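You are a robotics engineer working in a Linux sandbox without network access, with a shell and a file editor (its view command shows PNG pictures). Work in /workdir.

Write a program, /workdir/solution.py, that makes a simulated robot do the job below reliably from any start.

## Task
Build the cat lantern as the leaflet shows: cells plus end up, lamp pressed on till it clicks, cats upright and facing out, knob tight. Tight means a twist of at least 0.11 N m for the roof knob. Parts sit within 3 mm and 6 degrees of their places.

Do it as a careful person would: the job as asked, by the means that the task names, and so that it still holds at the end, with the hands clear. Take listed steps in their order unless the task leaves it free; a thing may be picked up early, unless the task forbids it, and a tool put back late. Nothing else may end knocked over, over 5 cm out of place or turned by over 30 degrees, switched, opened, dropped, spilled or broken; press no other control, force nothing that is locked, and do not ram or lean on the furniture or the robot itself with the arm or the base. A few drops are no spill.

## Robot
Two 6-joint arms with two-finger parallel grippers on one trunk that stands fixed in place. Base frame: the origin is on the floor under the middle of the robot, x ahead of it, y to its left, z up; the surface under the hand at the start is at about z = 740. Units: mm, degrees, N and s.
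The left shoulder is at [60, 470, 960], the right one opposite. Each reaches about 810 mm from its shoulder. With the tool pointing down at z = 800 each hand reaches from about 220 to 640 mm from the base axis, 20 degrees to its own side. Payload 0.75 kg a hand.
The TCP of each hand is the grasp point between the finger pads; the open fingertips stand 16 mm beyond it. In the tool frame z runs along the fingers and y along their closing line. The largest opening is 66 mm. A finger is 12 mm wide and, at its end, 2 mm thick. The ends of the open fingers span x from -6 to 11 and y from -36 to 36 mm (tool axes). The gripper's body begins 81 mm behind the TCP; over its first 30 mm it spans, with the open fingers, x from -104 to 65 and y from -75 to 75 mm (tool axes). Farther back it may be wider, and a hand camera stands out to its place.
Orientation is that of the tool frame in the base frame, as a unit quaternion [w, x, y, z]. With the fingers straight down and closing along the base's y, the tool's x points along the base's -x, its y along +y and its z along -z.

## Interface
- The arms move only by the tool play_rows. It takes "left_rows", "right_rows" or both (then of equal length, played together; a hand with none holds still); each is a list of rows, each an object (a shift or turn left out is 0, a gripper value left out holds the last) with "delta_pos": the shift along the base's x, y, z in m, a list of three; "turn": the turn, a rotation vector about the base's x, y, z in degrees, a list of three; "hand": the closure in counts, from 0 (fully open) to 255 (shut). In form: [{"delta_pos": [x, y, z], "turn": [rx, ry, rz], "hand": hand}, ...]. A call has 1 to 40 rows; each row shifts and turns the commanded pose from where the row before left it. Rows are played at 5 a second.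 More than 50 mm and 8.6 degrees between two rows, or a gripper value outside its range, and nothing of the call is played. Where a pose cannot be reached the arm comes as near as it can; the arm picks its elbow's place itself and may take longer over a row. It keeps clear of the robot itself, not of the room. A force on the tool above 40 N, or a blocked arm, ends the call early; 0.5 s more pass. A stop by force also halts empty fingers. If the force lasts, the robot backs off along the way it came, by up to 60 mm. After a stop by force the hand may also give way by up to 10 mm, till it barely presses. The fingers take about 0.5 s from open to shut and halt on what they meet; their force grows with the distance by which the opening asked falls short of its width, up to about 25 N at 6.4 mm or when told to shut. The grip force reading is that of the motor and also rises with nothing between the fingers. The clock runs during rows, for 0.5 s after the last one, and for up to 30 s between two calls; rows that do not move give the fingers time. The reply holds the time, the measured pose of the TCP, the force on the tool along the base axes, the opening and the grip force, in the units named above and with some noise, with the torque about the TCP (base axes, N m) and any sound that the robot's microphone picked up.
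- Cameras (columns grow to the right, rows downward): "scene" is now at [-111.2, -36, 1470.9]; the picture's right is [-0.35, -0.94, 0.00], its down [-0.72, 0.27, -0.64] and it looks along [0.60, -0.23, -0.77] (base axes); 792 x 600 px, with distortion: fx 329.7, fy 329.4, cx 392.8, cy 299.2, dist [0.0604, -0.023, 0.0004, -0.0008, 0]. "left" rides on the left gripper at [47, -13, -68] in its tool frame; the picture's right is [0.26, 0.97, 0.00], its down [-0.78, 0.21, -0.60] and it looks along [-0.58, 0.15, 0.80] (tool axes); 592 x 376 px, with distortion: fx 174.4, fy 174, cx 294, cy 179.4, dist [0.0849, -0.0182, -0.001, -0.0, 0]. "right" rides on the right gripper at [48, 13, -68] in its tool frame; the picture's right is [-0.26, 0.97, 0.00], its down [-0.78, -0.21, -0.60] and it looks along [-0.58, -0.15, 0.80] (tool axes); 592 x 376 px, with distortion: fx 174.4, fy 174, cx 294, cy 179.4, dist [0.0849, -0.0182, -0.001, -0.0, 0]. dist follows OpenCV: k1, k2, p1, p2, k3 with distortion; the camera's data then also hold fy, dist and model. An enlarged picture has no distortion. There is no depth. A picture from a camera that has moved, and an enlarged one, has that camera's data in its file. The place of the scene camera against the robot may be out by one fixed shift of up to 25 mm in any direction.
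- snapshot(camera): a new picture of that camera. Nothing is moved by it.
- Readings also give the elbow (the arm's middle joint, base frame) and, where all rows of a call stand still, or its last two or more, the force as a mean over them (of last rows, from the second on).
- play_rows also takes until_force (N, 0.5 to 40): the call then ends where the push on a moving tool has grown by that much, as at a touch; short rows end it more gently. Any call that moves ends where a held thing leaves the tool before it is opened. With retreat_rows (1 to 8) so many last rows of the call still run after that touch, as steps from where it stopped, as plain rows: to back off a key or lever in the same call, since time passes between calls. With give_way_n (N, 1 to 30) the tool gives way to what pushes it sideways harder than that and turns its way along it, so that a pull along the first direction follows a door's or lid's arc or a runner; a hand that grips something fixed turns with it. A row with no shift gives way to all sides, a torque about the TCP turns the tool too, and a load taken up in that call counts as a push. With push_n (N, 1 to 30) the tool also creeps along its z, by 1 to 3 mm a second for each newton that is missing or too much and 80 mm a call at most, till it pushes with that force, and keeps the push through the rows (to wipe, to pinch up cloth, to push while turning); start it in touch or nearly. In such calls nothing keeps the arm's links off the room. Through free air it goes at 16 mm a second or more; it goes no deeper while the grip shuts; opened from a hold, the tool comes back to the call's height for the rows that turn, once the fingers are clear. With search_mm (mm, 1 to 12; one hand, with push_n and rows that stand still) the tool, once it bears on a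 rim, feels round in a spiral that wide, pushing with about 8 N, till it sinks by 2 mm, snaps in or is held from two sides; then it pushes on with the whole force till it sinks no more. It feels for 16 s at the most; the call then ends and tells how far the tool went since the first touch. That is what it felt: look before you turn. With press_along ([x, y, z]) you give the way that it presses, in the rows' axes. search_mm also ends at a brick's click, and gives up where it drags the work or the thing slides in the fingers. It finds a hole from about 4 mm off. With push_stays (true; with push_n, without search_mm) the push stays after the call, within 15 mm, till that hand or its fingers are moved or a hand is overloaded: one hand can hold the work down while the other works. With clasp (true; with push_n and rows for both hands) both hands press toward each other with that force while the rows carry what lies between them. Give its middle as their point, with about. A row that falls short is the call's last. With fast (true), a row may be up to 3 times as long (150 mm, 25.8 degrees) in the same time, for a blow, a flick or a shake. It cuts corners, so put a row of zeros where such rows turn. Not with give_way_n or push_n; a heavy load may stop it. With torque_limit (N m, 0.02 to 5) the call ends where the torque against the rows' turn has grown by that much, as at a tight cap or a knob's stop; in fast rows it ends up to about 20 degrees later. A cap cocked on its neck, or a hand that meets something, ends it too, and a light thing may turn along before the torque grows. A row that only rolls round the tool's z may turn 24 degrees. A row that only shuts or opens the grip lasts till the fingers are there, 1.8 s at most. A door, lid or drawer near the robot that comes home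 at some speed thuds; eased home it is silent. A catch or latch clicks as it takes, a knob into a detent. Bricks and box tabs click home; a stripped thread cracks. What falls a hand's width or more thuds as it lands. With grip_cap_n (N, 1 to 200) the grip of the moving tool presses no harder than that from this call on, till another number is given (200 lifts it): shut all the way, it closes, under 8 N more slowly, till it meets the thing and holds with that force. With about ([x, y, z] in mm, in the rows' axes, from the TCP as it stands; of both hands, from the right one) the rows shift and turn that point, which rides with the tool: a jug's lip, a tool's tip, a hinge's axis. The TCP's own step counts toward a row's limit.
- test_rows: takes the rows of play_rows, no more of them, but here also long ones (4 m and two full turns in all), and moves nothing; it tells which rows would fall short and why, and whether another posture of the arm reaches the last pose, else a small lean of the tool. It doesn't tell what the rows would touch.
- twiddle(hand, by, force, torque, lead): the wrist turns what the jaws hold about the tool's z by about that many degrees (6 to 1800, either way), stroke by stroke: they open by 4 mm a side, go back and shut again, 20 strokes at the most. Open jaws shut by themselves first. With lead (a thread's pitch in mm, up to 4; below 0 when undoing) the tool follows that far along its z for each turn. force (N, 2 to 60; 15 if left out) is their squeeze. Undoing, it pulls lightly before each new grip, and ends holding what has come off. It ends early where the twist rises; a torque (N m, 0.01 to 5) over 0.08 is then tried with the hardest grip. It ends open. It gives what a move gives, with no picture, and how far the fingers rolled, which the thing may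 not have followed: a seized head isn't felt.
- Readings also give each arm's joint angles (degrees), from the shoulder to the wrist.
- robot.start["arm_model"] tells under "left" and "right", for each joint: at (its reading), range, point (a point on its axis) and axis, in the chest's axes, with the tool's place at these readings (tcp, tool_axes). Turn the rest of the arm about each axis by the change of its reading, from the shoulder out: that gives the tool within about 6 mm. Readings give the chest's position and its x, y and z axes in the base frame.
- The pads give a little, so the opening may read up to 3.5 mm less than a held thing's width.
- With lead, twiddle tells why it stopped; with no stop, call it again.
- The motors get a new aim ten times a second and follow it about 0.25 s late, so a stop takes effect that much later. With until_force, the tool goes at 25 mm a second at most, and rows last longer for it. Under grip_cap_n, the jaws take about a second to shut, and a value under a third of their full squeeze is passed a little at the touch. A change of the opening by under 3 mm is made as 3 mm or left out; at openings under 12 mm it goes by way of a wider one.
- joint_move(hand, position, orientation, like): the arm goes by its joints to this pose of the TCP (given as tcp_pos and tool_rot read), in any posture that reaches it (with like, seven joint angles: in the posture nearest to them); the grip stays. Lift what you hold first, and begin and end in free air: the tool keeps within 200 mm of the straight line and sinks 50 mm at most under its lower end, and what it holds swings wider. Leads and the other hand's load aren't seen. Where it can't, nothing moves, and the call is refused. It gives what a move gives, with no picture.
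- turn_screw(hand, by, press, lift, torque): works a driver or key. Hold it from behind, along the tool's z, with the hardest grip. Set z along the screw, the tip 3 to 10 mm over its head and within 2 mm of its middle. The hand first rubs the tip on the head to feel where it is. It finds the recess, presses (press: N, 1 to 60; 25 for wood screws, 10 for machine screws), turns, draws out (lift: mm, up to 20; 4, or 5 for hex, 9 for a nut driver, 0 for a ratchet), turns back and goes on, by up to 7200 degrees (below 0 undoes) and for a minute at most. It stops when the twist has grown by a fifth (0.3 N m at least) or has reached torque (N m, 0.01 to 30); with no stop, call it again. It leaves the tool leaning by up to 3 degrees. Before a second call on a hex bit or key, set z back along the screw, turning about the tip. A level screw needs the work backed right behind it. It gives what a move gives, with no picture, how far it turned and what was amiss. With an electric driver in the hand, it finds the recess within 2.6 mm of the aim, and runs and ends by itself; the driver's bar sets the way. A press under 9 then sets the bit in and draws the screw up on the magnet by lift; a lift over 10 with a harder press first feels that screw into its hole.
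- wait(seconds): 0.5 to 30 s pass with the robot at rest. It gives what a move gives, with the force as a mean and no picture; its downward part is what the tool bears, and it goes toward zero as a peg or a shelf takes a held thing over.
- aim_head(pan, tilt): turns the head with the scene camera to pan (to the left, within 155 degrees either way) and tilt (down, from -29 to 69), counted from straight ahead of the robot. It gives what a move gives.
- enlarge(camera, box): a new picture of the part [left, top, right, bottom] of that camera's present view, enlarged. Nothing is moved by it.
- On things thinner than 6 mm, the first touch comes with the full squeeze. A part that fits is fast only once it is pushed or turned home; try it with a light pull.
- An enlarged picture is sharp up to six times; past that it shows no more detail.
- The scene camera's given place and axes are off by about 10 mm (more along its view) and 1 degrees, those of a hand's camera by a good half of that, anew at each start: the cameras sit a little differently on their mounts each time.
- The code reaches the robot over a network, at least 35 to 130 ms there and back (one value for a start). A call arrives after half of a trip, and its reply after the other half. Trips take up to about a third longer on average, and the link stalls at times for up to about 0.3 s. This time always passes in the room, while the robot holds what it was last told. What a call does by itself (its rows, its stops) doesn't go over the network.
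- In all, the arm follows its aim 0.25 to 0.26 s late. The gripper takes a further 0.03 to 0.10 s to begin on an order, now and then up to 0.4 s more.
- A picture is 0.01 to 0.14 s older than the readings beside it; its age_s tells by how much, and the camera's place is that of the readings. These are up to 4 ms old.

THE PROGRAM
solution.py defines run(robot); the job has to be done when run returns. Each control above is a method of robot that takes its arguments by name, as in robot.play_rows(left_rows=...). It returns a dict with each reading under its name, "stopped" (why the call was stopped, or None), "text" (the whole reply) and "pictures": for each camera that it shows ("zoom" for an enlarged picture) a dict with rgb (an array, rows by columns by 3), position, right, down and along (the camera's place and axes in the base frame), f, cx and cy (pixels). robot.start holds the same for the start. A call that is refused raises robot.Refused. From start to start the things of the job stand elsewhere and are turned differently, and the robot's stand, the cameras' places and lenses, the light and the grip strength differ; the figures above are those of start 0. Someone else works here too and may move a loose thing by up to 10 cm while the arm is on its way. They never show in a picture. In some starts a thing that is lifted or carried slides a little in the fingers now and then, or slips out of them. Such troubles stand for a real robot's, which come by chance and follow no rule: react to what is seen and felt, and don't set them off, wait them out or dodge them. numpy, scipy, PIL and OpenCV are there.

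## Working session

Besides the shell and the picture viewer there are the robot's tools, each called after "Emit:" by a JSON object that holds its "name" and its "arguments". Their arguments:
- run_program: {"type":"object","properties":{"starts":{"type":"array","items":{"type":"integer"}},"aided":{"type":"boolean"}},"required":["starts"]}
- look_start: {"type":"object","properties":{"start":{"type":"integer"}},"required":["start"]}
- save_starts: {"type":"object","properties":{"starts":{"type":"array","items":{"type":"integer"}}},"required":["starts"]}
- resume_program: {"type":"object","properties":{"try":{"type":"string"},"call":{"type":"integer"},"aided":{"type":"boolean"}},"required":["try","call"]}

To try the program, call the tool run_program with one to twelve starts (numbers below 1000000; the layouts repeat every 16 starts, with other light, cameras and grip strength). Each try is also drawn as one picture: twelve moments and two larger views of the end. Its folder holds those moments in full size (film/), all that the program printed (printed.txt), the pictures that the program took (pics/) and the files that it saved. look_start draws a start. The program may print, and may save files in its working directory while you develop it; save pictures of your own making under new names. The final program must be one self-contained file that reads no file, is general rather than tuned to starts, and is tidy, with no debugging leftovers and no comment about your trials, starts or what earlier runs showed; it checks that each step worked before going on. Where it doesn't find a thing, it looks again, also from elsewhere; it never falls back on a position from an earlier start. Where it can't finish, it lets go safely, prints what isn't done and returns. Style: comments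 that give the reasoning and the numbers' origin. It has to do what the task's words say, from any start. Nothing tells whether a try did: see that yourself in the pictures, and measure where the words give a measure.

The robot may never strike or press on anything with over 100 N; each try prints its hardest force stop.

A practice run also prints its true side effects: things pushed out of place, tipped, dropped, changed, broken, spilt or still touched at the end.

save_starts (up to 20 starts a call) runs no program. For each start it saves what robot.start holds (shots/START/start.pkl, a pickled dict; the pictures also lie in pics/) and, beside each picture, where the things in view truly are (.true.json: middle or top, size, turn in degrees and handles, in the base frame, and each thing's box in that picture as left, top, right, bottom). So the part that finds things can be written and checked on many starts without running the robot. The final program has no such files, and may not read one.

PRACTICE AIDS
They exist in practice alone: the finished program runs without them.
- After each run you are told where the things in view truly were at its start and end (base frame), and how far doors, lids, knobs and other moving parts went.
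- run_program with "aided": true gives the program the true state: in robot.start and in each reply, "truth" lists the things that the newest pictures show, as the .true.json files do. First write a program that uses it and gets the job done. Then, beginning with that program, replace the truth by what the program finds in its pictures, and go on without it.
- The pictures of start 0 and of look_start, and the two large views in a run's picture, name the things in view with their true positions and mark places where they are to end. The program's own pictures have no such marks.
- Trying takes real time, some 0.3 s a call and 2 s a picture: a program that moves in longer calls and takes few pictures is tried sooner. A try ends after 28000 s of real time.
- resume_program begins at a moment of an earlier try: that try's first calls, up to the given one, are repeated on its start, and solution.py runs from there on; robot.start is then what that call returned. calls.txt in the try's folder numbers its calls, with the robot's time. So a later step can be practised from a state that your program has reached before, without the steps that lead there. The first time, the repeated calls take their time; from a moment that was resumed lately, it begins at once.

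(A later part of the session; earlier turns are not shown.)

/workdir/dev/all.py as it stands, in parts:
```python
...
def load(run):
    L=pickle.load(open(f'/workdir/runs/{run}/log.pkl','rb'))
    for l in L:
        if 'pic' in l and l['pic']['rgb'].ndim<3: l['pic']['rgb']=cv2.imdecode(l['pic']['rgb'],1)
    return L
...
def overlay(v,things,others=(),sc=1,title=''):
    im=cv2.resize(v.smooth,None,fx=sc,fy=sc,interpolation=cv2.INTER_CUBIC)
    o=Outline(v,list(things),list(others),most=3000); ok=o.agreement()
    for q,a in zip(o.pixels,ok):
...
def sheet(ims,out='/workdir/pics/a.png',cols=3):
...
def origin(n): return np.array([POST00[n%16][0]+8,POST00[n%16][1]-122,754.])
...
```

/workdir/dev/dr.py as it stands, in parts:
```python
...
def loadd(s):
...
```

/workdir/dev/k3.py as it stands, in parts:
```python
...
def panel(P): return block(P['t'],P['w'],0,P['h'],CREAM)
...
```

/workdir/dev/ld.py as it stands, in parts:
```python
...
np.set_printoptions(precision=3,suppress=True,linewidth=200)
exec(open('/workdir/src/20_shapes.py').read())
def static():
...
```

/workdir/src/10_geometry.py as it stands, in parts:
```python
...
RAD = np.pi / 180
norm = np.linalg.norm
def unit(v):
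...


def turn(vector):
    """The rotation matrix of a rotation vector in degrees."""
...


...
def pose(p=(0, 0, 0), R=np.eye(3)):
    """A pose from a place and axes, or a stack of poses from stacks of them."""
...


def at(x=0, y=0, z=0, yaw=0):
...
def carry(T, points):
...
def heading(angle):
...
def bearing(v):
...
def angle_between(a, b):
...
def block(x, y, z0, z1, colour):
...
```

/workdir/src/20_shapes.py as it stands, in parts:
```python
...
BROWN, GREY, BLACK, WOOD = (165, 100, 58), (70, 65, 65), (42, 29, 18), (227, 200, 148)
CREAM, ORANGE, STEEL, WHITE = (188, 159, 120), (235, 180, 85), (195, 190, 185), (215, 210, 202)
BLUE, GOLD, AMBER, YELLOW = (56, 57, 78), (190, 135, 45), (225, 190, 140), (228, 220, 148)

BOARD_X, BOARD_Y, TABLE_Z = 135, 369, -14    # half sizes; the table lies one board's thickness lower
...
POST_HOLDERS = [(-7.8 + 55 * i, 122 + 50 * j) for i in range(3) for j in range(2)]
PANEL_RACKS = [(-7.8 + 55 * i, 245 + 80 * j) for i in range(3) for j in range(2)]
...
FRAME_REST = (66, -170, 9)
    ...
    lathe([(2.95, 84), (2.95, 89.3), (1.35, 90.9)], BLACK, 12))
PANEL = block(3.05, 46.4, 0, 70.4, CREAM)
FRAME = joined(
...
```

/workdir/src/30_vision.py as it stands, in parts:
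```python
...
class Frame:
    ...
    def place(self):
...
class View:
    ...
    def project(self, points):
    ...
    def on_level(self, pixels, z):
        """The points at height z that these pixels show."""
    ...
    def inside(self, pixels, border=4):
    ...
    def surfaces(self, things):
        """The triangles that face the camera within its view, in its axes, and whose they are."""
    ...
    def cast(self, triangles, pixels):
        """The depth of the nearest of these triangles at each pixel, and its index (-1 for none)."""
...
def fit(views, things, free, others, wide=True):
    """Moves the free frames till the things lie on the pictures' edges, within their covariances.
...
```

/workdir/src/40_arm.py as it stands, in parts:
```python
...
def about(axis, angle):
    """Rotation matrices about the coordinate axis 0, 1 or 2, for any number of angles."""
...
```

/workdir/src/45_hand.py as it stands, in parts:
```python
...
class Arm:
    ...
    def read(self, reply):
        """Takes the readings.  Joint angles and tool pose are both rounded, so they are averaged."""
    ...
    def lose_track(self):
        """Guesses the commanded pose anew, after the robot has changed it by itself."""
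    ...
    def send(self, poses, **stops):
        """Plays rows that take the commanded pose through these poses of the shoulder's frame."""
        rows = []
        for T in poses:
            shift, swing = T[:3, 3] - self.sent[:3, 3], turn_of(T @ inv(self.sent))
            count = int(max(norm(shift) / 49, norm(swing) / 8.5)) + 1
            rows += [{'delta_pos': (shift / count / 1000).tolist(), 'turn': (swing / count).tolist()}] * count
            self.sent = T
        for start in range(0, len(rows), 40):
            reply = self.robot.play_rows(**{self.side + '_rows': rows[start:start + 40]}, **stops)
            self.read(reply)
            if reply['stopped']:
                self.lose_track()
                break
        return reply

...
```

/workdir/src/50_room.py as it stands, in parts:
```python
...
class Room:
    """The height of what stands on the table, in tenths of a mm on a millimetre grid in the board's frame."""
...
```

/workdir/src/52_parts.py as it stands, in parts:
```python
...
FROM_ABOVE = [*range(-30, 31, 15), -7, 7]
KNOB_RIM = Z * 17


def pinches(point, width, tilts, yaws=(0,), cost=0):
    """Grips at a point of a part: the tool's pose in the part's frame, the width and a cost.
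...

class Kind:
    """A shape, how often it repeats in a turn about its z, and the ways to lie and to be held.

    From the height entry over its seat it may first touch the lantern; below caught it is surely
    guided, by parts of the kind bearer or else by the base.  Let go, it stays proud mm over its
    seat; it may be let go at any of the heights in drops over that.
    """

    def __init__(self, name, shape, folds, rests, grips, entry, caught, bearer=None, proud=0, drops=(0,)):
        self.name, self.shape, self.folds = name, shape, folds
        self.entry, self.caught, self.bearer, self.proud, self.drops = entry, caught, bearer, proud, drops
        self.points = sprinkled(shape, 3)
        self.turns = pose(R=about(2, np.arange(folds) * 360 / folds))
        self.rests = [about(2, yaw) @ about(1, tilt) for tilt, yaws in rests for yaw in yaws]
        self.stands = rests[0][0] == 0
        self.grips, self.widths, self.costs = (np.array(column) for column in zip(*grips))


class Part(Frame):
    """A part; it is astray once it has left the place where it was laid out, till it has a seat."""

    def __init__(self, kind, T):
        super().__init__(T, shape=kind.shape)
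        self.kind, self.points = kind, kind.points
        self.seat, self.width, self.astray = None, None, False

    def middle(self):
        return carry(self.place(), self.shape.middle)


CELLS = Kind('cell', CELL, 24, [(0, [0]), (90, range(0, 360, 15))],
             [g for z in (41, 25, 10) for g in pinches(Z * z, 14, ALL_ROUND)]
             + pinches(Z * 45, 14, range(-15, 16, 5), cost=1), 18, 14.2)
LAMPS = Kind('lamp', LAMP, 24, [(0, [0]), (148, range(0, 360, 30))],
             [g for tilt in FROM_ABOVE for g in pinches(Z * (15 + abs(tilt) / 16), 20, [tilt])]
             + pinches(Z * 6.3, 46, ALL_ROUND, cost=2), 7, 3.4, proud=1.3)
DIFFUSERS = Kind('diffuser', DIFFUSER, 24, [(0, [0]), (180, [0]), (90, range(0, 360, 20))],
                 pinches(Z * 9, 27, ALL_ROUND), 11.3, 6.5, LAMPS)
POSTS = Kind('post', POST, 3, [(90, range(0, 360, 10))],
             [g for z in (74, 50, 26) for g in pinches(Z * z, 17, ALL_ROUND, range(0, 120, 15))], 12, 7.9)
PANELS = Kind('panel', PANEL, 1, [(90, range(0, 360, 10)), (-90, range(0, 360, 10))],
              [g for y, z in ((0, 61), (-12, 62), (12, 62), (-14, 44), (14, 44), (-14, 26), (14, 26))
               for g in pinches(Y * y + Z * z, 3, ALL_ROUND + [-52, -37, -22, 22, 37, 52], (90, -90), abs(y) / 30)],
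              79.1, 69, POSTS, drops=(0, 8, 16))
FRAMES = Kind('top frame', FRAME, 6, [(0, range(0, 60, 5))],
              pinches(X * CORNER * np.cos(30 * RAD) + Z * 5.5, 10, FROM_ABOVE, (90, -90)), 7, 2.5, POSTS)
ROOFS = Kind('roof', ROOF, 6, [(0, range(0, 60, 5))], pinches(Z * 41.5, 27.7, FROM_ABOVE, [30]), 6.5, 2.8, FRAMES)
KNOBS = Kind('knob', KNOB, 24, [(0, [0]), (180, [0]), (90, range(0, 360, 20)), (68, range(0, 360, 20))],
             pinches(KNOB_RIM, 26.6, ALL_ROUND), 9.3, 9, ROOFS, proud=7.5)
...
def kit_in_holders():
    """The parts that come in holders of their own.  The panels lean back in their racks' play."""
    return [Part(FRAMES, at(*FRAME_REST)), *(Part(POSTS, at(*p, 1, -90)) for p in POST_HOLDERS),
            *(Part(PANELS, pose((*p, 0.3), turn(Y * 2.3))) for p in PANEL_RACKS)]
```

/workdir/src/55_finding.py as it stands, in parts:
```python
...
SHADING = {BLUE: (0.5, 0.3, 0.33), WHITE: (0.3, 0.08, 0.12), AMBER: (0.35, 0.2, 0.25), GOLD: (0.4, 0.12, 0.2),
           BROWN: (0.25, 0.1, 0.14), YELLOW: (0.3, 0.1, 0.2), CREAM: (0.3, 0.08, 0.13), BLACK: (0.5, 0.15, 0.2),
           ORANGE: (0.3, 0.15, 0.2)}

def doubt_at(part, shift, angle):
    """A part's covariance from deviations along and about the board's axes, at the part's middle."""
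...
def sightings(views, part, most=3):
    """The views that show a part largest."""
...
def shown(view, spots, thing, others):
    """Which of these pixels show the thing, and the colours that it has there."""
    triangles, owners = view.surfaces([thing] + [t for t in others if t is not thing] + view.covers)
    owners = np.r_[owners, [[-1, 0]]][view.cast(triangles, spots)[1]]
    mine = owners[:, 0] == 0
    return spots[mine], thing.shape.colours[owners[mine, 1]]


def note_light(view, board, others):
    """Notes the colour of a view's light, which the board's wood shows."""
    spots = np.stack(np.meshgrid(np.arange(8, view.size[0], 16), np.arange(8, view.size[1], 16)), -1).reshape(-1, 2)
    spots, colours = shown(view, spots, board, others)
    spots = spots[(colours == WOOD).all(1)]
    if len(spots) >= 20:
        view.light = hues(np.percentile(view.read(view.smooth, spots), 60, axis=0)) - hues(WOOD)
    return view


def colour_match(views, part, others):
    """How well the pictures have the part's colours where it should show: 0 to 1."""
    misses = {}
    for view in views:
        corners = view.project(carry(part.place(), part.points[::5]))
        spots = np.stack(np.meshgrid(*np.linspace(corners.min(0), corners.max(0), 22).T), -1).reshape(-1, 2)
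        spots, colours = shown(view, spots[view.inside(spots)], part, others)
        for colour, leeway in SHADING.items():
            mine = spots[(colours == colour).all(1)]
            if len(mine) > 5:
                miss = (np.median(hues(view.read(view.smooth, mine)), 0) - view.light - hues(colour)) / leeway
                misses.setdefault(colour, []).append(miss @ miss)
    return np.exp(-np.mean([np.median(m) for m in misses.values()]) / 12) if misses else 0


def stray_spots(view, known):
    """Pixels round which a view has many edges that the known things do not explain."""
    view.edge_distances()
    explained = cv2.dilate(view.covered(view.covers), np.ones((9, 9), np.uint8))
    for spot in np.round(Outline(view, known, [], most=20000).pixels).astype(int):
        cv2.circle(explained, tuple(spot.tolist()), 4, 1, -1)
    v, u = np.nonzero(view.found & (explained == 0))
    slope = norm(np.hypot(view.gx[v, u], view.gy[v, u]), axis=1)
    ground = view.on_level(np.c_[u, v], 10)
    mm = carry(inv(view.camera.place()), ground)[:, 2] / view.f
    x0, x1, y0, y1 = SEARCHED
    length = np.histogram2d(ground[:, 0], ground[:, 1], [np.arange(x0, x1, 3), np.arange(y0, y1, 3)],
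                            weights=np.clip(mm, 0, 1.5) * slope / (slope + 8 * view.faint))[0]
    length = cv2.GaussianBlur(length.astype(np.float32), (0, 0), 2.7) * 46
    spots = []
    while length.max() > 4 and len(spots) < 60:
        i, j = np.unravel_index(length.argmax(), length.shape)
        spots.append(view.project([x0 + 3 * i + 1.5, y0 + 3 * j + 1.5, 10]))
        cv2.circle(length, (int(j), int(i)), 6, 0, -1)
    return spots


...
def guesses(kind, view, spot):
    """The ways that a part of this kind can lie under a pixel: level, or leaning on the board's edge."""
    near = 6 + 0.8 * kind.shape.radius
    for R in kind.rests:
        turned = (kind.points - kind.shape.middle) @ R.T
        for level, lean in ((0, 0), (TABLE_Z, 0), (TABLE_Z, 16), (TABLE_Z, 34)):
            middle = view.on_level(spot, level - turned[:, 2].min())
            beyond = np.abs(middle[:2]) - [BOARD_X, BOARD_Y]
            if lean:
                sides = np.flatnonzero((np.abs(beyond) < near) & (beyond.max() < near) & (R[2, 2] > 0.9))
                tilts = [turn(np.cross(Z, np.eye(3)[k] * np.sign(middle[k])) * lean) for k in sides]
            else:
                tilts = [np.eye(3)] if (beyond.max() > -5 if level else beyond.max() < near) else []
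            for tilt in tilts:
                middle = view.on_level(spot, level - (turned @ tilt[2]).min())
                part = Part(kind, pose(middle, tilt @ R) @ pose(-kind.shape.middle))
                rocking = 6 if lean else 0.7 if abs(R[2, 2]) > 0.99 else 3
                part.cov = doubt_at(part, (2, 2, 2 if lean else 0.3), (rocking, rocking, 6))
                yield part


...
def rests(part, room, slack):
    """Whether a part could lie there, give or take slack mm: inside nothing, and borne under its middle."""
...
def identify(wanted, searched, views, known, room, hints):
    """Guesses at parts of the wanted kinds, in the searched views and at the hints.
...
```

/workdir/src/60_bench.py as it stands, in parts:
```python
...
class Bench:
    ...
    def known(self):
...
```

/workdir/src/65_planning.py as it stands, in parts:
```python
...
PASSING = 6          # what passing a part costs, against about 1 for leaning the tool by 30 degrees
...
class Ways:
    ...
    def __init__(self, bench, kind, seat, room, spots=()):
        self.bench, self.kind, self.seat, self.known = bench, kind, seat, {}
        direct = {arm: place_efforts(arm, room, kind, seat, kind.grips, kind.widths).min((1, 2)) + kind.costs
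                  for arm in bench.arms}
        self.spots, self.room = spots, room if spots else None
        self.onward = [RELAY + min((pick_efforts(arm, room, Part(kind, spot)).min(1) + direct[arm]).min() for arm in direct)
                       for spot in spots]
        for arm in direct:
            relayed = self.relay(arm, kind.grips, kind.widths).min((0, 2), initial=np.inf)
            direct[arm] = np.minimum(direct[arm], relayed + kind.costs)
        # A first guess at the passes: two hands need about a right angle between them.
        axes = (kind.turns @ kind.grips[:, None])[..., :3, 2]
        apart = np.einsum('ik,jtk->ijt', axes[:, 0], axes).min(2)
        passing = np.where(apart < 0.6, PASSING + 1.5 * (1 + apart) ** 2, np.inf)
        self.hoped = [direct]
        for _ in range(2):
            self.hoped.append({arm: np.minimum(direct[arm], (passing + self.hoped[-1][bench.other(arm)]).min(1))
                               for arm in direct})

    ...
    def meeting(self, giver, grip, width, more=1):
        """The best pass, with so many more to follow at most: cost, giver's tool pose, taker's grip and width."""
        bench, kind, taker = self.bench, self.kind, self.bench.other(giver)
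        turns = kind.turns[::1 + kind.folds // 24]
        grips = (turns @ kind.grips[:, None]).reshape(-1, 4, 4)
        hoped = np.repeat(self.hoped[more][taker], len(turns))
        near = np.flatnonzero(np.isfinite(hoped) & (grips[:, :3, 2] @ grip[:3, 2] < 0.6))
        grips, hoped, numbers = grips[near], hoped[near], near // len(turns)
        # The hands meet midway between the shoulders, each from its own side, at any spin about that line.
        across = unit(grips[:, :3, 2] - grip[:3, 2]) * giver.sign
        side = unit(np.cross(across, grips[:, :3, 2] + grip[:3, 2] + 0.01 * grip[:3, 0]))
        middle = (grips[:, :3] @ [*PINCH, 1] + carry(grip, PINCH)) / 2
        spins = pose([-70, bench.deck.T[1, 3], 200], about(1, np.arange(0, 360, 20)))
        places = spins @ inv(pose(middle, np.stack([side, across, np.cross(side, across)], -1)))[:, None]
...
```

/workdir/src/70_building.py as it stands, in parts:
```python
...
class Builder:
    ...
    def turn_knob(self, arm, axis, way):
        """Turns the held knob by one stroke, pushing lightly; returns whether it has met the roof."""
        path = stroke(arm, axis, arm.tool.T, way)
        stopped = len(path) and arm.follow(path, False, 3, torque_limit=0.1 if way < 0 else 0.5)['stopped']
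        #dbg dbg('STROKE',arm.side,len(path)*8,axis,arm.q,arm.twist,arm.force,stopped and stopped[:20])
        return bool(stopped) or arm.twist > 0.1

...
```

```bash
cd /workdir && for x in "018_start33 diffuser" "018_start39 knob" "019_start59 cell" "019_start62 knob" "020_start77 knob"; do set -- $x; echo "== $x"; grep -m1 -B7 -A4 "TROUBLE the $2 is not where" runs/$1/out.txt | cut -c1-190; done; echo; grep -B12 -A6 "TROUBLE the knob does not get tight" runs/019_start60/out.txt | cut -c1-170
```

```text
== 018_start33 diffuser
 489.6 #251 SEATED lamp [-0.49 -0.11  1.38  0.21 -0.48  0.33]
 489.6 #251 CHOSE diffuser [-52.37 -98.98  13.45] right tilt 60.00 [-0.  0.  9.]
 494.3 #252 travel right 2 [ 29.86  52.5   57.2    5.37  96.82 150.15] 
 500.9 #254   tool right 0.64 396 [ 0.6   0.21 -0.76 -0.08  0.08 -0.15]
 500.9 #256   measure diffuser [(0.33, 70), (0.08, 165)] [ 0.89 -1.25 -0.4  -0.65 -1.04  0.15]
 500.9 #257   tool right 0.69 394 [ 0.02 -0.04 -0.05 -0.16  0.13 -0.07]
 500.9 #259   measure diffuser [(0.31, 72), (0.18, 174)] [-3.09 -6.44  0.19 -3.67 -3.9   0.46]
 500.9 #259 TROUBLE the diffuser is not where it was
 500.9 #259 travel right 1 [ -5.7  -29.96 116.7    1.    83.31  -5.73] 
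 509.2 #261   board 0.82 [-0.34 -0.4  -0.    0.    0.    0.02]
 509.2 #267 travel right 1 [31.26 15.15 99.17 18.52 70.53 40.83] 
 516.0 #269   tool right 0.73 421 [ 0.21 -0.15 -0.56  0.05  0.19  0.3 ]
== 018_start39 knob
1281.7 #809 SEATED roof [-0.62 -0.49 -0.21 -0.07  0.01 -0.22]
1281.7 #809 CHOSE knob [-118.32  -54.81   13.5 ] right tilt 0.00 [ 0.   0.  17.5]
1287.5 #810 travel right 3 [  35.7    10.3   127.79    1.63   39.85 -130.97] 
1293.9 #812   tool right 0.64 401 [ 0.21  0.68  0.01 -0.09  0.03 -0.03]
1293.9 #814   measure knob [(0.08, 90), (0.2, 162)] [ 4.85  2.95  0.13 -0.13 -0.03 -1.01]
1293.9 #815   tool right 0.63 397 [-0.16  0.48  0.43  0.09  0.01  0.02]
1293.9 #817   measure knob [(0.33, 91), (0.22, 176)] [ 9.2  -4.97  8.09 -2.4   8.37  3.26]
1293.9 #817 TROUBLE the knob is not where it was
1293.9 #817 travel right 1 [ -5.7  -29.96 116.7    1.    83.31  -5.73] 
1303.0 #819   board 0.83 [ 0.29 -0.14 -0.    0.    0.   -0.04]
1303.0 #825 travel right 1 [ 20.73  -1.05 125.61  18.39  58.62  35.78] 
1310.2 #827   tool right 0.85 102 [ 0.22 -0.53 -0.32  0.12  0.22  0.03]
== 019_start59 cell
 301.4 #169 CHOSE cell [-161.14  178.45   -6.83] left tilt 90.00 [ 0.  0. 25.]
 301.4 #169 travel right 1 [ -5.7  -29.96 116.7    1.    83.31  -5.73] 
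 312.5 #171 travel left 1 [-60.53  36.49  87.57  -2.69  57.08 -54.4 ] 
 317.6 #173   tool left 0.65 207 [-0.15  0.1  -0.23  0.14  0.18  0.01]
 317.6 #175   measure cell [(0.0, 71), (0.1, 260)] [-0.23  2.61 -1.73 -0.67  0.37  0.02]
 317.6 #176   tool left 0.70 204 [ 0.05  0.18 -0.14  0.05  0.12  0.01]
 317.6 #178   measure cell [(0.02, 66), (0.02, 220)] [ 0.4   5.01 -3.17  7.28 -1.27 -0.07]
 317.6 #178 TROUBLE the cell is not where it was
 317.6 #178 travel left 1 [  5.7  -29.96 116.7   -1.    83.31   5.73] 
 324.2 #180   board 0.80 [-0.4  -0.43 -0.    0.    0.    0.01]
 324.2 #186 travel left 1 [-53.    38.29  63.62 -17.19  81.81 -46.94] 
 330.7 #188   tool left 0.83 441 [ 0.27  0.21 -0.23  0.1   0.22 -0.1 ]
== 019_start62 knob
1188.2 #869 TROUBLE the fingers did not get hold of the knob
1188.2 #869 CHOSE knob [  -8.83 -263.63   13.51] right tilt 7.00 [ 0.  0. 17.]
1190.0 #870 travel right 1 [  2.34  22.88 107.24   3.07  44.74 -10.74] 
1192.0 #872   tool right 0.56 185 [-0.51 -0.07  0.59  0.17  0.01  0.  ]
1192.0 #874   measure knob [(0.02, 88), (0.12, 184)] [-0.8   0.16 -0.19  0.3   0.87 -0.65]
1192.0 #875   tool right 0.58 186 [-0.2  -0.12  0.01 -0.04  0.03 -0.04]
1192.0 #877   measure knob [(0.11, 85), (0.17, 169)] [11.96 13.71 -0.7  -0.14  5.12  4.51]
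1192.0 #877 TROUBLE the knob is not where it was
1192.0 #877 travel right 1 [ -5.7  -29.96 116.7    1.    83.31  -5.73] 
1197.3 #879   board 0.84 [-0.21 -0.25 -0.    0.   -0.    0.  ]
1197.3 #885 travel right 1 [-9.77 40.39 58.25 16.56 85.34 50.17] 
1202.8 #887   tool right 1.00 138 [-0.04 -0.11 -0.03  0.05  0.03  0.05]
== 020_start77 knob
1167.3 #866 travel right 3 [ 64.57  22.03 117.73 -51.34  28.27  88.67] 
1171.6 #868   tool right 0.70 266 [ 0.13  0.57  0.24 -0.1  -0.01 -0.03]
1171.6 #870   measure knob [(0.9, 195)] [0.83] [ 0.39 -0.51 -0.87  0.04  0.19  2.04]
1176.4 #872   reached [0. 0. 0.] [-0.05 -1.18 -0.96  0.01  0.11  0.16] [ 0.2  0.8 -1.7]
1177.8 #873   reached [0.03 0.59 0.48] [ 1.13 -0.18 -0.4   0.07  0.2  -0.12] [ 0.1 -1.5 -1. ]
1178.8 #874 gripped knob 25.50 [ 0.89  0.8  -1.05 -0.02  0.21 -0.26] [-1.  -4.2 -0.4]
1180.6 #875    reply play_rows stopped in row 5 (right hand): the held thing left the tool; the commanded pose is now the measured one []
1180.6 #875 TROUBLE the knob is not where it was
1180.6 #875 travel right 2 [ -5.7  -29.96 116.7    1.    83.31  -5.73] 
1185.9 #883 travel right 1 [ 39.06   9.42 109.16  14.76  64.1   39.81] 
1191.1 #885   tool right 0.84 156 [ 0.85 -0.33 -0.63  0.11  0.36  0.28]
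1191.1 #885 travel right 1 [ -5.7  -29.96 116.7    1.    83.31  -5.73] 

2166.1 #1675 gripped knob 25.90 [-0.94 -0.74  0.52  0.14 -0.1  -0.04] [1.3 0.3 0.5]
2174.0 #1676 STROKE right 128 [  0.32   0.95 145.38] 0.01 [ 9.5 15.   2. ] None
2178.8 #1679 travel right 1 [ 39.67  46.47  39.68  23.46  89.85 -80.06] 
2184.0 #1681   tool right 0.62 199 [ 0.74 -0.05  0.    0.03 -0.15 -0.08]
2184.0 #1683   measure knob [(0.94, 90), (0.77, 187)] [-0.24  0.85  0.4  -2.64  0.38  0.08]
2186.3 #1685   tool right 0.65 190 [ 0.04 -0.01 -0.44 -0.02 -0.08 -0.04]
2186.3 #1687   measure knob [(0.91, 91), (0.94, 191)] [-0.14 -0.38  0.03 -1.25  0.38  0.02]
2191.1 #1689   reached [0. 0. 0.] [ 0.86 -0.13 -1.14  0.13 -0.11  0.13] [18.  15.5  2.2]
2192.4 #1690   reached [-0.43  0.06  0.57] [-0.09  0.61 -1.8  -0.02 -0.1  -0.04] [4.2 2.7 0.3]
2193.8 #1691   reached [-0.39 -0.24  1.47] [-0.2  -0.31 -1.26  0.16 -0.12  0.05] [-3.8 -3.4 -3.3]
2195.3 #1692 gripped knob 25.90 [ 0.47 -0.37 -1.31  0.18  0.1   0.02] [11.8 10.7  2.2]
2195.3 #1692 STROKE right 0 [  0.63   0.87 145.71] 0.00 [11.8 10.7  2.2] 0
2199.8 #1694 TROUBLE the knob does not get tight
2200.7 #1695 travel right 1 [ 39.71  46.34  39.85  23.33  89.76 -80.06] 
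2202.5 #1696    surprise right 19.84 [-0.    0.22 -1.26 -0.07  0.84  0.16] [1 1 1 1 1 1]
2202.5 #1697   tool right 0.69 200 [-0.35 -0.32 -0.11 -0.07 -0.02 -0.17]
2202.5 #1699   measure knob [(0.91, 80), (0.95, 160)] [-0.51 -0.18 -4.47  0.22  0.04  0.11]
2207.1 #1701   reached [0. 0. 0.] [-0.99  1.34  0.15 -0.07  0.01 -0.15] [ 2.6  3.2 -0.5]
2208.5 #1702   reached [ 0.49 -0.67 -0.08] [-0.49  0.56 -0.42  0.08 -0.1   0.02] [-3.4 -3.2 -2.3]
```

```bash
cd /workdir && cp -r src old/src_021 && python - <<'E'
import re
def sub(f,a,b,n=1):
    s=open('src/'+f).read(); assert s.count(a)==n,(f,a,s.count(a)); open('src/'+f,'w').write(s.replace(a,b))
# a row that falls short
sub('45_hand.py',"""            self.read(reply)
            if reply['stopped']:
                self.lose_track()""","""            self.read(reply)
            # A row that falls short ends the call too, but only the text says so.
            reply['stopped'] = reply['stopped'] or 'out of reach' in reply['text']
            if reply['stopped']:
                self.lose_track()""")
sub('70_building.py',"stopped and stopped[:20]","str(stopped)[:20]")
# colours
sub('20_shapes.py',"BLUE, GOLD, AMBER, YELLOW = (56, 57, 78), (190, 135, 45), (225, 190, 140), (228, 220, 148)",
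 "BLUE, GOLD, AMBER, YELLOW = (56, 57, 78), (190, 135, 45), (225, 190, 140), (228, 220, 148)\nIVORY = (240, 235, 226)")
sub('20_shapes.py',"PANEL = block(3.05, 46.4, 0, 70.4, CREAM)","PANEL = block(3.05, 46.4, 0, 70.4, IVORY)")
sub('55_finding.py',"           ORANGE: (0.3, 0.15, 0.2)}","           ORANGE: (0.3, 0.15, 0.2), IVORY: (0.22, 0.08, 0.12)}")
sub('55_finding.py','''    """Which of these pixels show the thing, and the colours that it has there."""
    triangles, owners = view.surfaces([thing] + [t for t in others if t is not thing] + view.covers)
    owners = np.r_[owners, [[-1, 0]]][view.cast(triangles, spots)[1]]
    mine = owners[:, 0] == 0
    return spots[mine], thing.shape.colours[owners[mine, 1]]
''','''    """The colour that a thing has at each of these pixels; -1 where it does not show."""
    triangles, owners = view.surfaces([thing] + [t for t in others if t is not thing] + view.covers)
    owners = np.r_[owners, [[-1, 0]]][view.cast(triangles, spots)[1]]
    mine = (owners[:, 0] == 0) & view.inside(spots)
    return np.where(mine[:, None], thing.shape.colours[owners[:, 1] * mine], -1)
''')
sub('55_finding.py','''    spots, colours = shown(view, spots, board, others)
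    spots = spots[(colours == WOOD).all(1)]
''','''    spots = spots[(shown(view, spots, board, others) == WOOD).all(1)]
''')
sub('55_finding.py','''        spots, colours = shown(view, spots[view.inside(spots)], part, others)
        for colour, leeway in SHADING.items():
''','''        colours = shown(view, spots, part, others)
        # An upright panel is lit mostly by the wood, and takes on its hue.
        if part.kind is PANELS and abs(part.T[2, 0]) < 0.5:
            colours[colours[:, 0] >= 0] = CREAM
        for colour, leeway in SHADING.items():
''')
sub('55_finding.py','''def stray_spots(view, known):''','''def cat_likeness(view, panel, others):
    """How well the blue of a view correlates with the cat's body and head on a panel's -x face."""
    y, z = np.mgrid[-16:17:2, 10:61:2].reshape(2, -1)
    cat = (np.hypot((y - 2) / 8.5, (z - 24.3) / 13.8) < 1) | (np.hypot(y - 2.7, z - 44.5) < 6.5)
    spots = view.project(carry(panel.place(), np.c_[0 * y - 1.5, y, z]))
    free = shown(view, spots, panel, others)[:, 0] >= 0
    if free.mean() < 0.5 or angle_between(panel.middle() - view.camera.place()[:3, 3], panel.place()[:3, 0]) > 70:
        return 0
    cat, blue = cat[free], view.read(view.smooth, spots[free])[:, 2]
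    return unit(cat - cat.mean()) @ unit(blue.mean() - blue)


def stray_spots(view, known):''')
sub('55_finding.py','''    """The ways that a part of this kind can lie under a pixel: level, or leaning on the board's edge."""
    near = 6 + 0.8 * kind.shape.radius
    for R in kind.rests:
        turned = (kind.points - kind.shape.middle) @ R.T
        for level, lean in ((0, 0), (TABLE_Z, 0), (TABLE_Z, 16), (TABLE_Z, 34)):
            middle = view.on_level(spot, level - turned[:, 2].min())
            beyond = np.abs(middle[:2]) - [BOARD_X, BOARD_Y]
            if lean:
                sides = np.flatnonzero((np.abs(beyond) < near) & (beyond.max() < near) & (R[2, 2] > 0.9))
                tilts = [turn(np.cross(Z, np.eye(3)[k] * np.sign(middle[k])) * lean) for k in sides]
            else:
                tilts = [np.eye(3)] if (beyond.max() > -5 if level else beyond.max() < near) else []
''','''    """The ways that a part of this kind can lie under a pixel: level, or leaning on something."""
    near = 6 + 0.8 * kind.shape.radius
    for R in kind.rests:
        turned = (kind.points - kind.shape.middle) @ R.T
        for level, lean in ((0, 0), (TABLE_Z, 0), (0, 16), (TABLE_Z, 16), (TABLE_Z, 34)):
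            middle = view.on_level(spot, level - turned[:, 2].min())
            beyond = np.abs(middle[:2]) - [BOARD_X, BOARD_Y]
            sides = np.flatnonzero((np.abs(beyond) < near) & (beyond.max() < near) & bool(level))
            if not lean:
                tilts = [np.eye(3)] if (beyond.max() > -5 if level else beyond.max() < near) else []
            elif kind.stands:
                tilts = [turn(np.cross(Z, np.eye(3)[k] * np.sign(middle[k])) * lean) for k in sides if R[2, 2] > 0.9]
            else:
                # Posts and panels fall among the holders, where any end or side may be propped up.
                propped = abs(R[2, 0]) > 0.9 and (len(sides) if level else beyond.max() < 0)
                tilts = [turn(heading(bearing(R[:, 2]) + a) * lean) for a in range(0, 360, 90) if propped]
''')
# kinds
sub('52_parts.py',"self.rests = [about(2, yaw) @ about(1, tilt) for tilt, yaws in rests for yaw in yaws]\n        self.stands = rests[0][0] == 0",
 "self.rests = [about(2, yaw) @ turn(tilt) for tilt, yaws in rests for yaw in yaws]\n        self.stands = rests[0][0] is UP")
s=open('src/52_parts.py').read()
s=s.replace("[(0, [0]), (90, range(0, 360, 15))]","[(UP, [0]), (Y * 90, range(0, 360, 15))]")
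s=s.replace("[(0, [0]), (148, range(0, 360, 30))]","[(UP, [0]), (Y * 148, range(0, 360, 30))]")
s=s.replace("[(0, [0]), (180, [0]), (90, range(0, 360, 20))]","[(UP, [0]), (Y * 180, [0]), (Y * 90, range(0, 360, 20))]")
s=s.replace("POST, 3, [(90, range(0, 360, 10))]","POST, 3, [(Y * 90, range(0, 360, 12)), (UP, [0])]")
s=s.replace("[(90, range(0, 360, 10)), (-90, range(0, 360, 10))]","[(tilt, range(0, 180, 12)) for tilt in (Y * 90, X * 90, X * 40, X * -40)]")
s=s.replace("[(0, range(0, 60, 5))]","[(UP, range(0, 60, 5))]")
s=s.replace("[(0, [0]), (180, [0]), (90, range(0, 360, 20)), (68, range(0, 360, 20))]","[(UP, [0]), (Y * 180, [0]), (Y * 90, range(0, 360, 20)), (Y * 68, range(0, 360, 20))]")
s=s.replace("KNOB_RIM = Z * 17\n","KNOB_RIM = Z * 17\nUP = np.zeros(3)         # the tilt of a part that stands upright\nLAST_RESORT = 10         # the cost of a grip that serves only to get a part off the ground\n")
s=s.replace("""(90, -90), abs(y) / 30)],
""","""(90, -90), abs(y) / 30)]
              + [g for side in (1, -1) for lean in FROM_ABOVE for g in by_the_edges(side, lean)],
""")
s=s.replace('''class Kind:''','''def by_the_edges(side, lean):
    """The grip on a panel that lies flat.  The fingers' ends reach to 0.7 mm from its lower face."""
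    beyond = 5 * np.cos(lean * RAD) + 5.1 * abs(np.sin(lean * RAD))
    return pinches(PANEL.middle + X * side * (0.8 - beyond), 46.4, [90 * side + lean], cost=LAST_RESORT + abs(lean) / 10)


class Kind:''')
s=s.replace('''    """A part; it is astray once it has left the place where it was laid out, till it has a seat."""

    def __init__(self, kind, T):
        super().__init__(T, shape=kind.shape)
        self.kind, self.points = kind, kind.points
        self.seat, self.width, self.astray = None, None, False
''','''    """A part; home is its pose in its holder, if it comes in one.

    It is astray once it has left the place where it was laid out, till it has a seat.  A panel that
    has fallen is unread till its cat has been seen, since its outline tells neither face nor end.
    """

    def __init__(self, kind, T, held=False):
        super().__init__(T, shape=kind.shape)
        self.kind, self.points, self.home = kind, kind.points, T if held else None
        self.seat, self.width, self.astray, self.unread = None, None, False, False
'''.replace('held','at_home'))
s=s.replace('''    return [Part(FRAMES, at(*FRAME_REST)), *(Part(POSTS, at(*p, 1, -90)) for p in POST_HOLDERS),
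            *(Part(PANELS, pose((*p, 0.3), turn(Y * 2.3))) for p in PANEL_RACKS)]''','''    return [Part(FRAMES, at(*FRAME_REST), True), *(Part(POSTS, at(*p, 1, -90), True) for p in POST_HOLDERS),
            *(Part(PANELS, pose((*p, 0.3), turn(Y * 2.3)), True) for p in PANEL_RACKS)]''')
open('src/52_parts.py','w').write(s)
# planning: no passing into the edge grip
sub('65_planning.py',"passing = np.where(apart < 0.6, PASSING","passing = np.where((apart < 0.6) & (kind.costs < LAST_RESORT), PASSING")
sub('65_planning.py',"hoped = np.repeat(self.hoped[more][taker], len(turns))","hoped = np.repeat(np.where(kind.costs < LAST_RESORT, self.hoped[more][taker], np.inf), len(turns))")
E
cat > dev/s5.py <<'E'
# offline: identify() for one kind at a time on the drop views; prints the best guesses against the truth
from dr import *
for s in map(int,sys.argv[1:]):
    b,T,V,G=loadd(s)
    L=pickle.load(open(f'/workdir/runs/021_start{s}/log.pkl','rb')); k0=[k for k,(n,a,r) in enumerate(L) if n=='wait'][-1]
    tr={(x['name'],tuple(x['centre'])):x for n,a,r in L[k0+1:] for x in r.get('truth',[]) if 'centre' in x and ('post' in x['name'] or 'panel' in x['name'])}
    tr=[(n,np.array(c)-origin(s),x['tilt']) for (n,c),x in tr.items() if not any(norm(p.middle()-np.array(c)+origin(s))<6 for p in b.parts)]
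    # what fell back into its holder counts as known
    for n,c,tilt in list(tr):
        for p in kit_in_holders():
            if p.kind.name in n and norm(p.middle()-c)<6 and tilt<8:
                p.cov=doubt_at(p,(2,2,.7),(2,3,3)); fit(sightings(T+V,p),[p],[p],b.known()); b.parts.append(p); tr=[t for t in tr if t[1] is not c]
    print(s,[(n,c,t) for n,c,t in tr],flush=True); room=Room(b.known()); found=[]
    for kind in (PANELS,POSTS):
        t=time.time(); R=[]
        for searched in [T]+[[v] for v in V]: R+=identify([kind],searched,T+V,b.known(),room,[])
        R.sort(key=lambda r:-r[0]); sh=[]
        for seen,p in R:
            if len(sh)<5 and not any(norm(p.middle()-q.middle())<8 for q in sh):
                sh.append(p); d=min(norm(p.middle()-c) for n,c,_ in tr if kind.name in n)
                print('   ',kind.name,'%.2f'%seen,np.array(p.note),p.middle(),'tilt %.0f'%angle_between(p.T[:3,2],Z),'TRUE %.1f'%d if d<15 else '')
                if d<15: found.append(p)
        print('    %.0f s'%(time.time()-t),flush=True)
    sheet([overlay(v,found,b.known()) for v in V[2:]+T[1:3]+T[4:]] if found else [V[0].raw],f'/workdir/pics/drop{s}.png',3)
E
cd dev && (nohup python s5.py 64 65 67 > /tmp/a.txt 2>&1 &) ; (nohup python s5.py 71 72 74 > /tmp/b.txt 2>&1 &); sleep 45; cat /tmp/a.txt /tmp/b.txt; cat state.py p3.py
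```

```text
64 [('corner post', array([-187.,   35.,   -6.]), 90), ('cat panel', array([-47.,  96.,   1.]), 90)]
71 [('corner post', array([46., 68., 19.]), 107), ('cat panel', array([-54., 161.,   1.]), 90), ('cat panel', array([ 49., 261.,  41.]), 42), ('cat panel', array([105., 308.,  41.]), 38)]

# ---- dev: state snapshots for resume_program
import pickle, base64, zlib
def slim(start):
    s={a:b for a,b in start.items() if a!='pictures'}
    s['pictures']={a:dict({x:y for x,y in p.items() if x!='rgb'},shape=np.shape(p['rgb'])) for a,p in start['pictures'].items()}
    return s
def dump_state(b):
    return pickle.loads(pickle.dumps(dict(start=slim(b.robot.start),eye=b.eye.T,deck=b.deck.T,leaflet=(b.leaflet.T,b.leaflet.shape is LEAFLET),
        arms=[{k:v for k,v in a.__dict__.items() if isinstance(v,(np.ndarray,float,int)) or k=='sightings'} for a in b.arms],
        parts=[(p.kind.name,{k:v for k,v in p.__dict__.items() if k not in('kind','shape','points','parent')},[a.tool for a in b.arms].index(p.parent) if p.parent else None) for p in b.parts])))
def load_state(b,s):
    b.eye.T,b.deck.T,b.surveyed=s['eye'],s['deck'],True
    b.leaflet=Frame(s['leaflet'][0],shape=LEAFLET if s['leaflet'][1] else WEDGE)
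    for a,d in zip(b.arms,s['arms']): a.__dict__.update(d); a.update()
    K={k.name:k for k,_ in STEPS}; b.parts=[]
    for name,d,held in s['parts']:
        p=Part(K[name],d['T']); p.__dict__.update(d); p.parent=None if held is None else b.arms[held].tool; b.parts.append(p)
def fat(start):
    for p in start['pictures'].values(): p['rgb']=np.zeros(p['shape'],np.uint8)
    return start
# kinematic dry run of the whole Builder on the 16 layouts (perfect arm, perfect sight)
exec(open('all.py').read()); exec(open('p2.py').read().split('def sim')[0].replace('from all import *',''))
OUT=[]; V=os.environ.get('V')
def dbg(*a):
    s=' '.join(('%.1f'%x if isinstance(x,(float,np.floating)) else str(x)) for x in a)
    if V: print(s)
    if a[0] in('TROUBLE','GAVE UP') or 'NARROW' in s: OUT.append(CUR[0]+': '+s[:14]+s[-40:].split(']')[-1])
    if a[0]=='CHOSE': CUR[0]=a[1]
CUR=['']; ROWS=[0]
def mark(b): pass
def follow(s,path,free=True,push=0,**k):
    s.q=np.array(path[-1]); ROWS[0]+=len(path)+5.5; s.update(); s.force=0; s.sent=chain(s.q)[0]
    if room_in_joints(s.q)<-5: OUT.append('JOINT %s %s'%(CUR[0],s.q))
    if push>23: s.sounds.append('snap')
    s.twist=0
    return {'stopped':None}
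def grip(s,width,most=200):
    s.width=width if width else s.last; s.update(); ROWS[0]+=6
def send(s,poses,**k): s.twist=1; ROWS[0]+=4
Arm.follow,Arm.grip,Arm.send=follow,grip,send
_take=Builder.take
def take(s,arm,part,g,w,most=200): arm.last=w; return _take(s,arm,part,g,w,most)
Builder.take=take
_ho=Builder.hand_over
def ho(s,*a): N['pass']+=1; return _ho(s,*a)
Builder.hand_over=ho
_cs=Builder.check_seated
_tk=Builder.turn_knob
def tk(s,arm,axis,way):
    n=len(stroke(arm,axis,arm.tool.T,way)); N.setdefault('strokes',[]).append((n*8,round(angle_between(arm.tool.T[:3,2],-Z)))); _tk(s,arm,axis,way); return len(N['strokes'])>2
Builder.turn_knob=tk
_wk=Builder.wring_knob
def wk(s,arm,axis):
    N['wring']=(round(angle_between(arm.tool.T[:3,2],-Z)),np.round(arm.q),np.round(arm.joints(screwed(arm.tool.T,axis,np.array([-12])))[0]-arm.q,1)); return _wk(s,arm,axis)
Builder.wring_knob=wk
def me(s,arm,part,guesses,*a): part.T=guesses[0][0]; return True
Bench.measure=me; Bench.follow_board=lambda s:None; Builder.survey=lambda s:None
SKIP=[K[k] for k in os.environ.get('SKIP','').split(',') if k]
for n in map(int,sys.argv[1:]):
    t=time.time(); OUT.clear(); N={'pass':0}; ROWS[0]=0
    B=Builder(Fake(n)); B.bench=bench(n)
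    for a in B.bench.arms: a.force=0
    try: B.build(); B.withdraw()
    except Trouble as e: OUT.append('GAVE UP %s'%e)
    print(n,'%.0fs'%(time.time()-t),N,'sim %.0f'%(ROWS[0]/5),OUT,flush=True)
```

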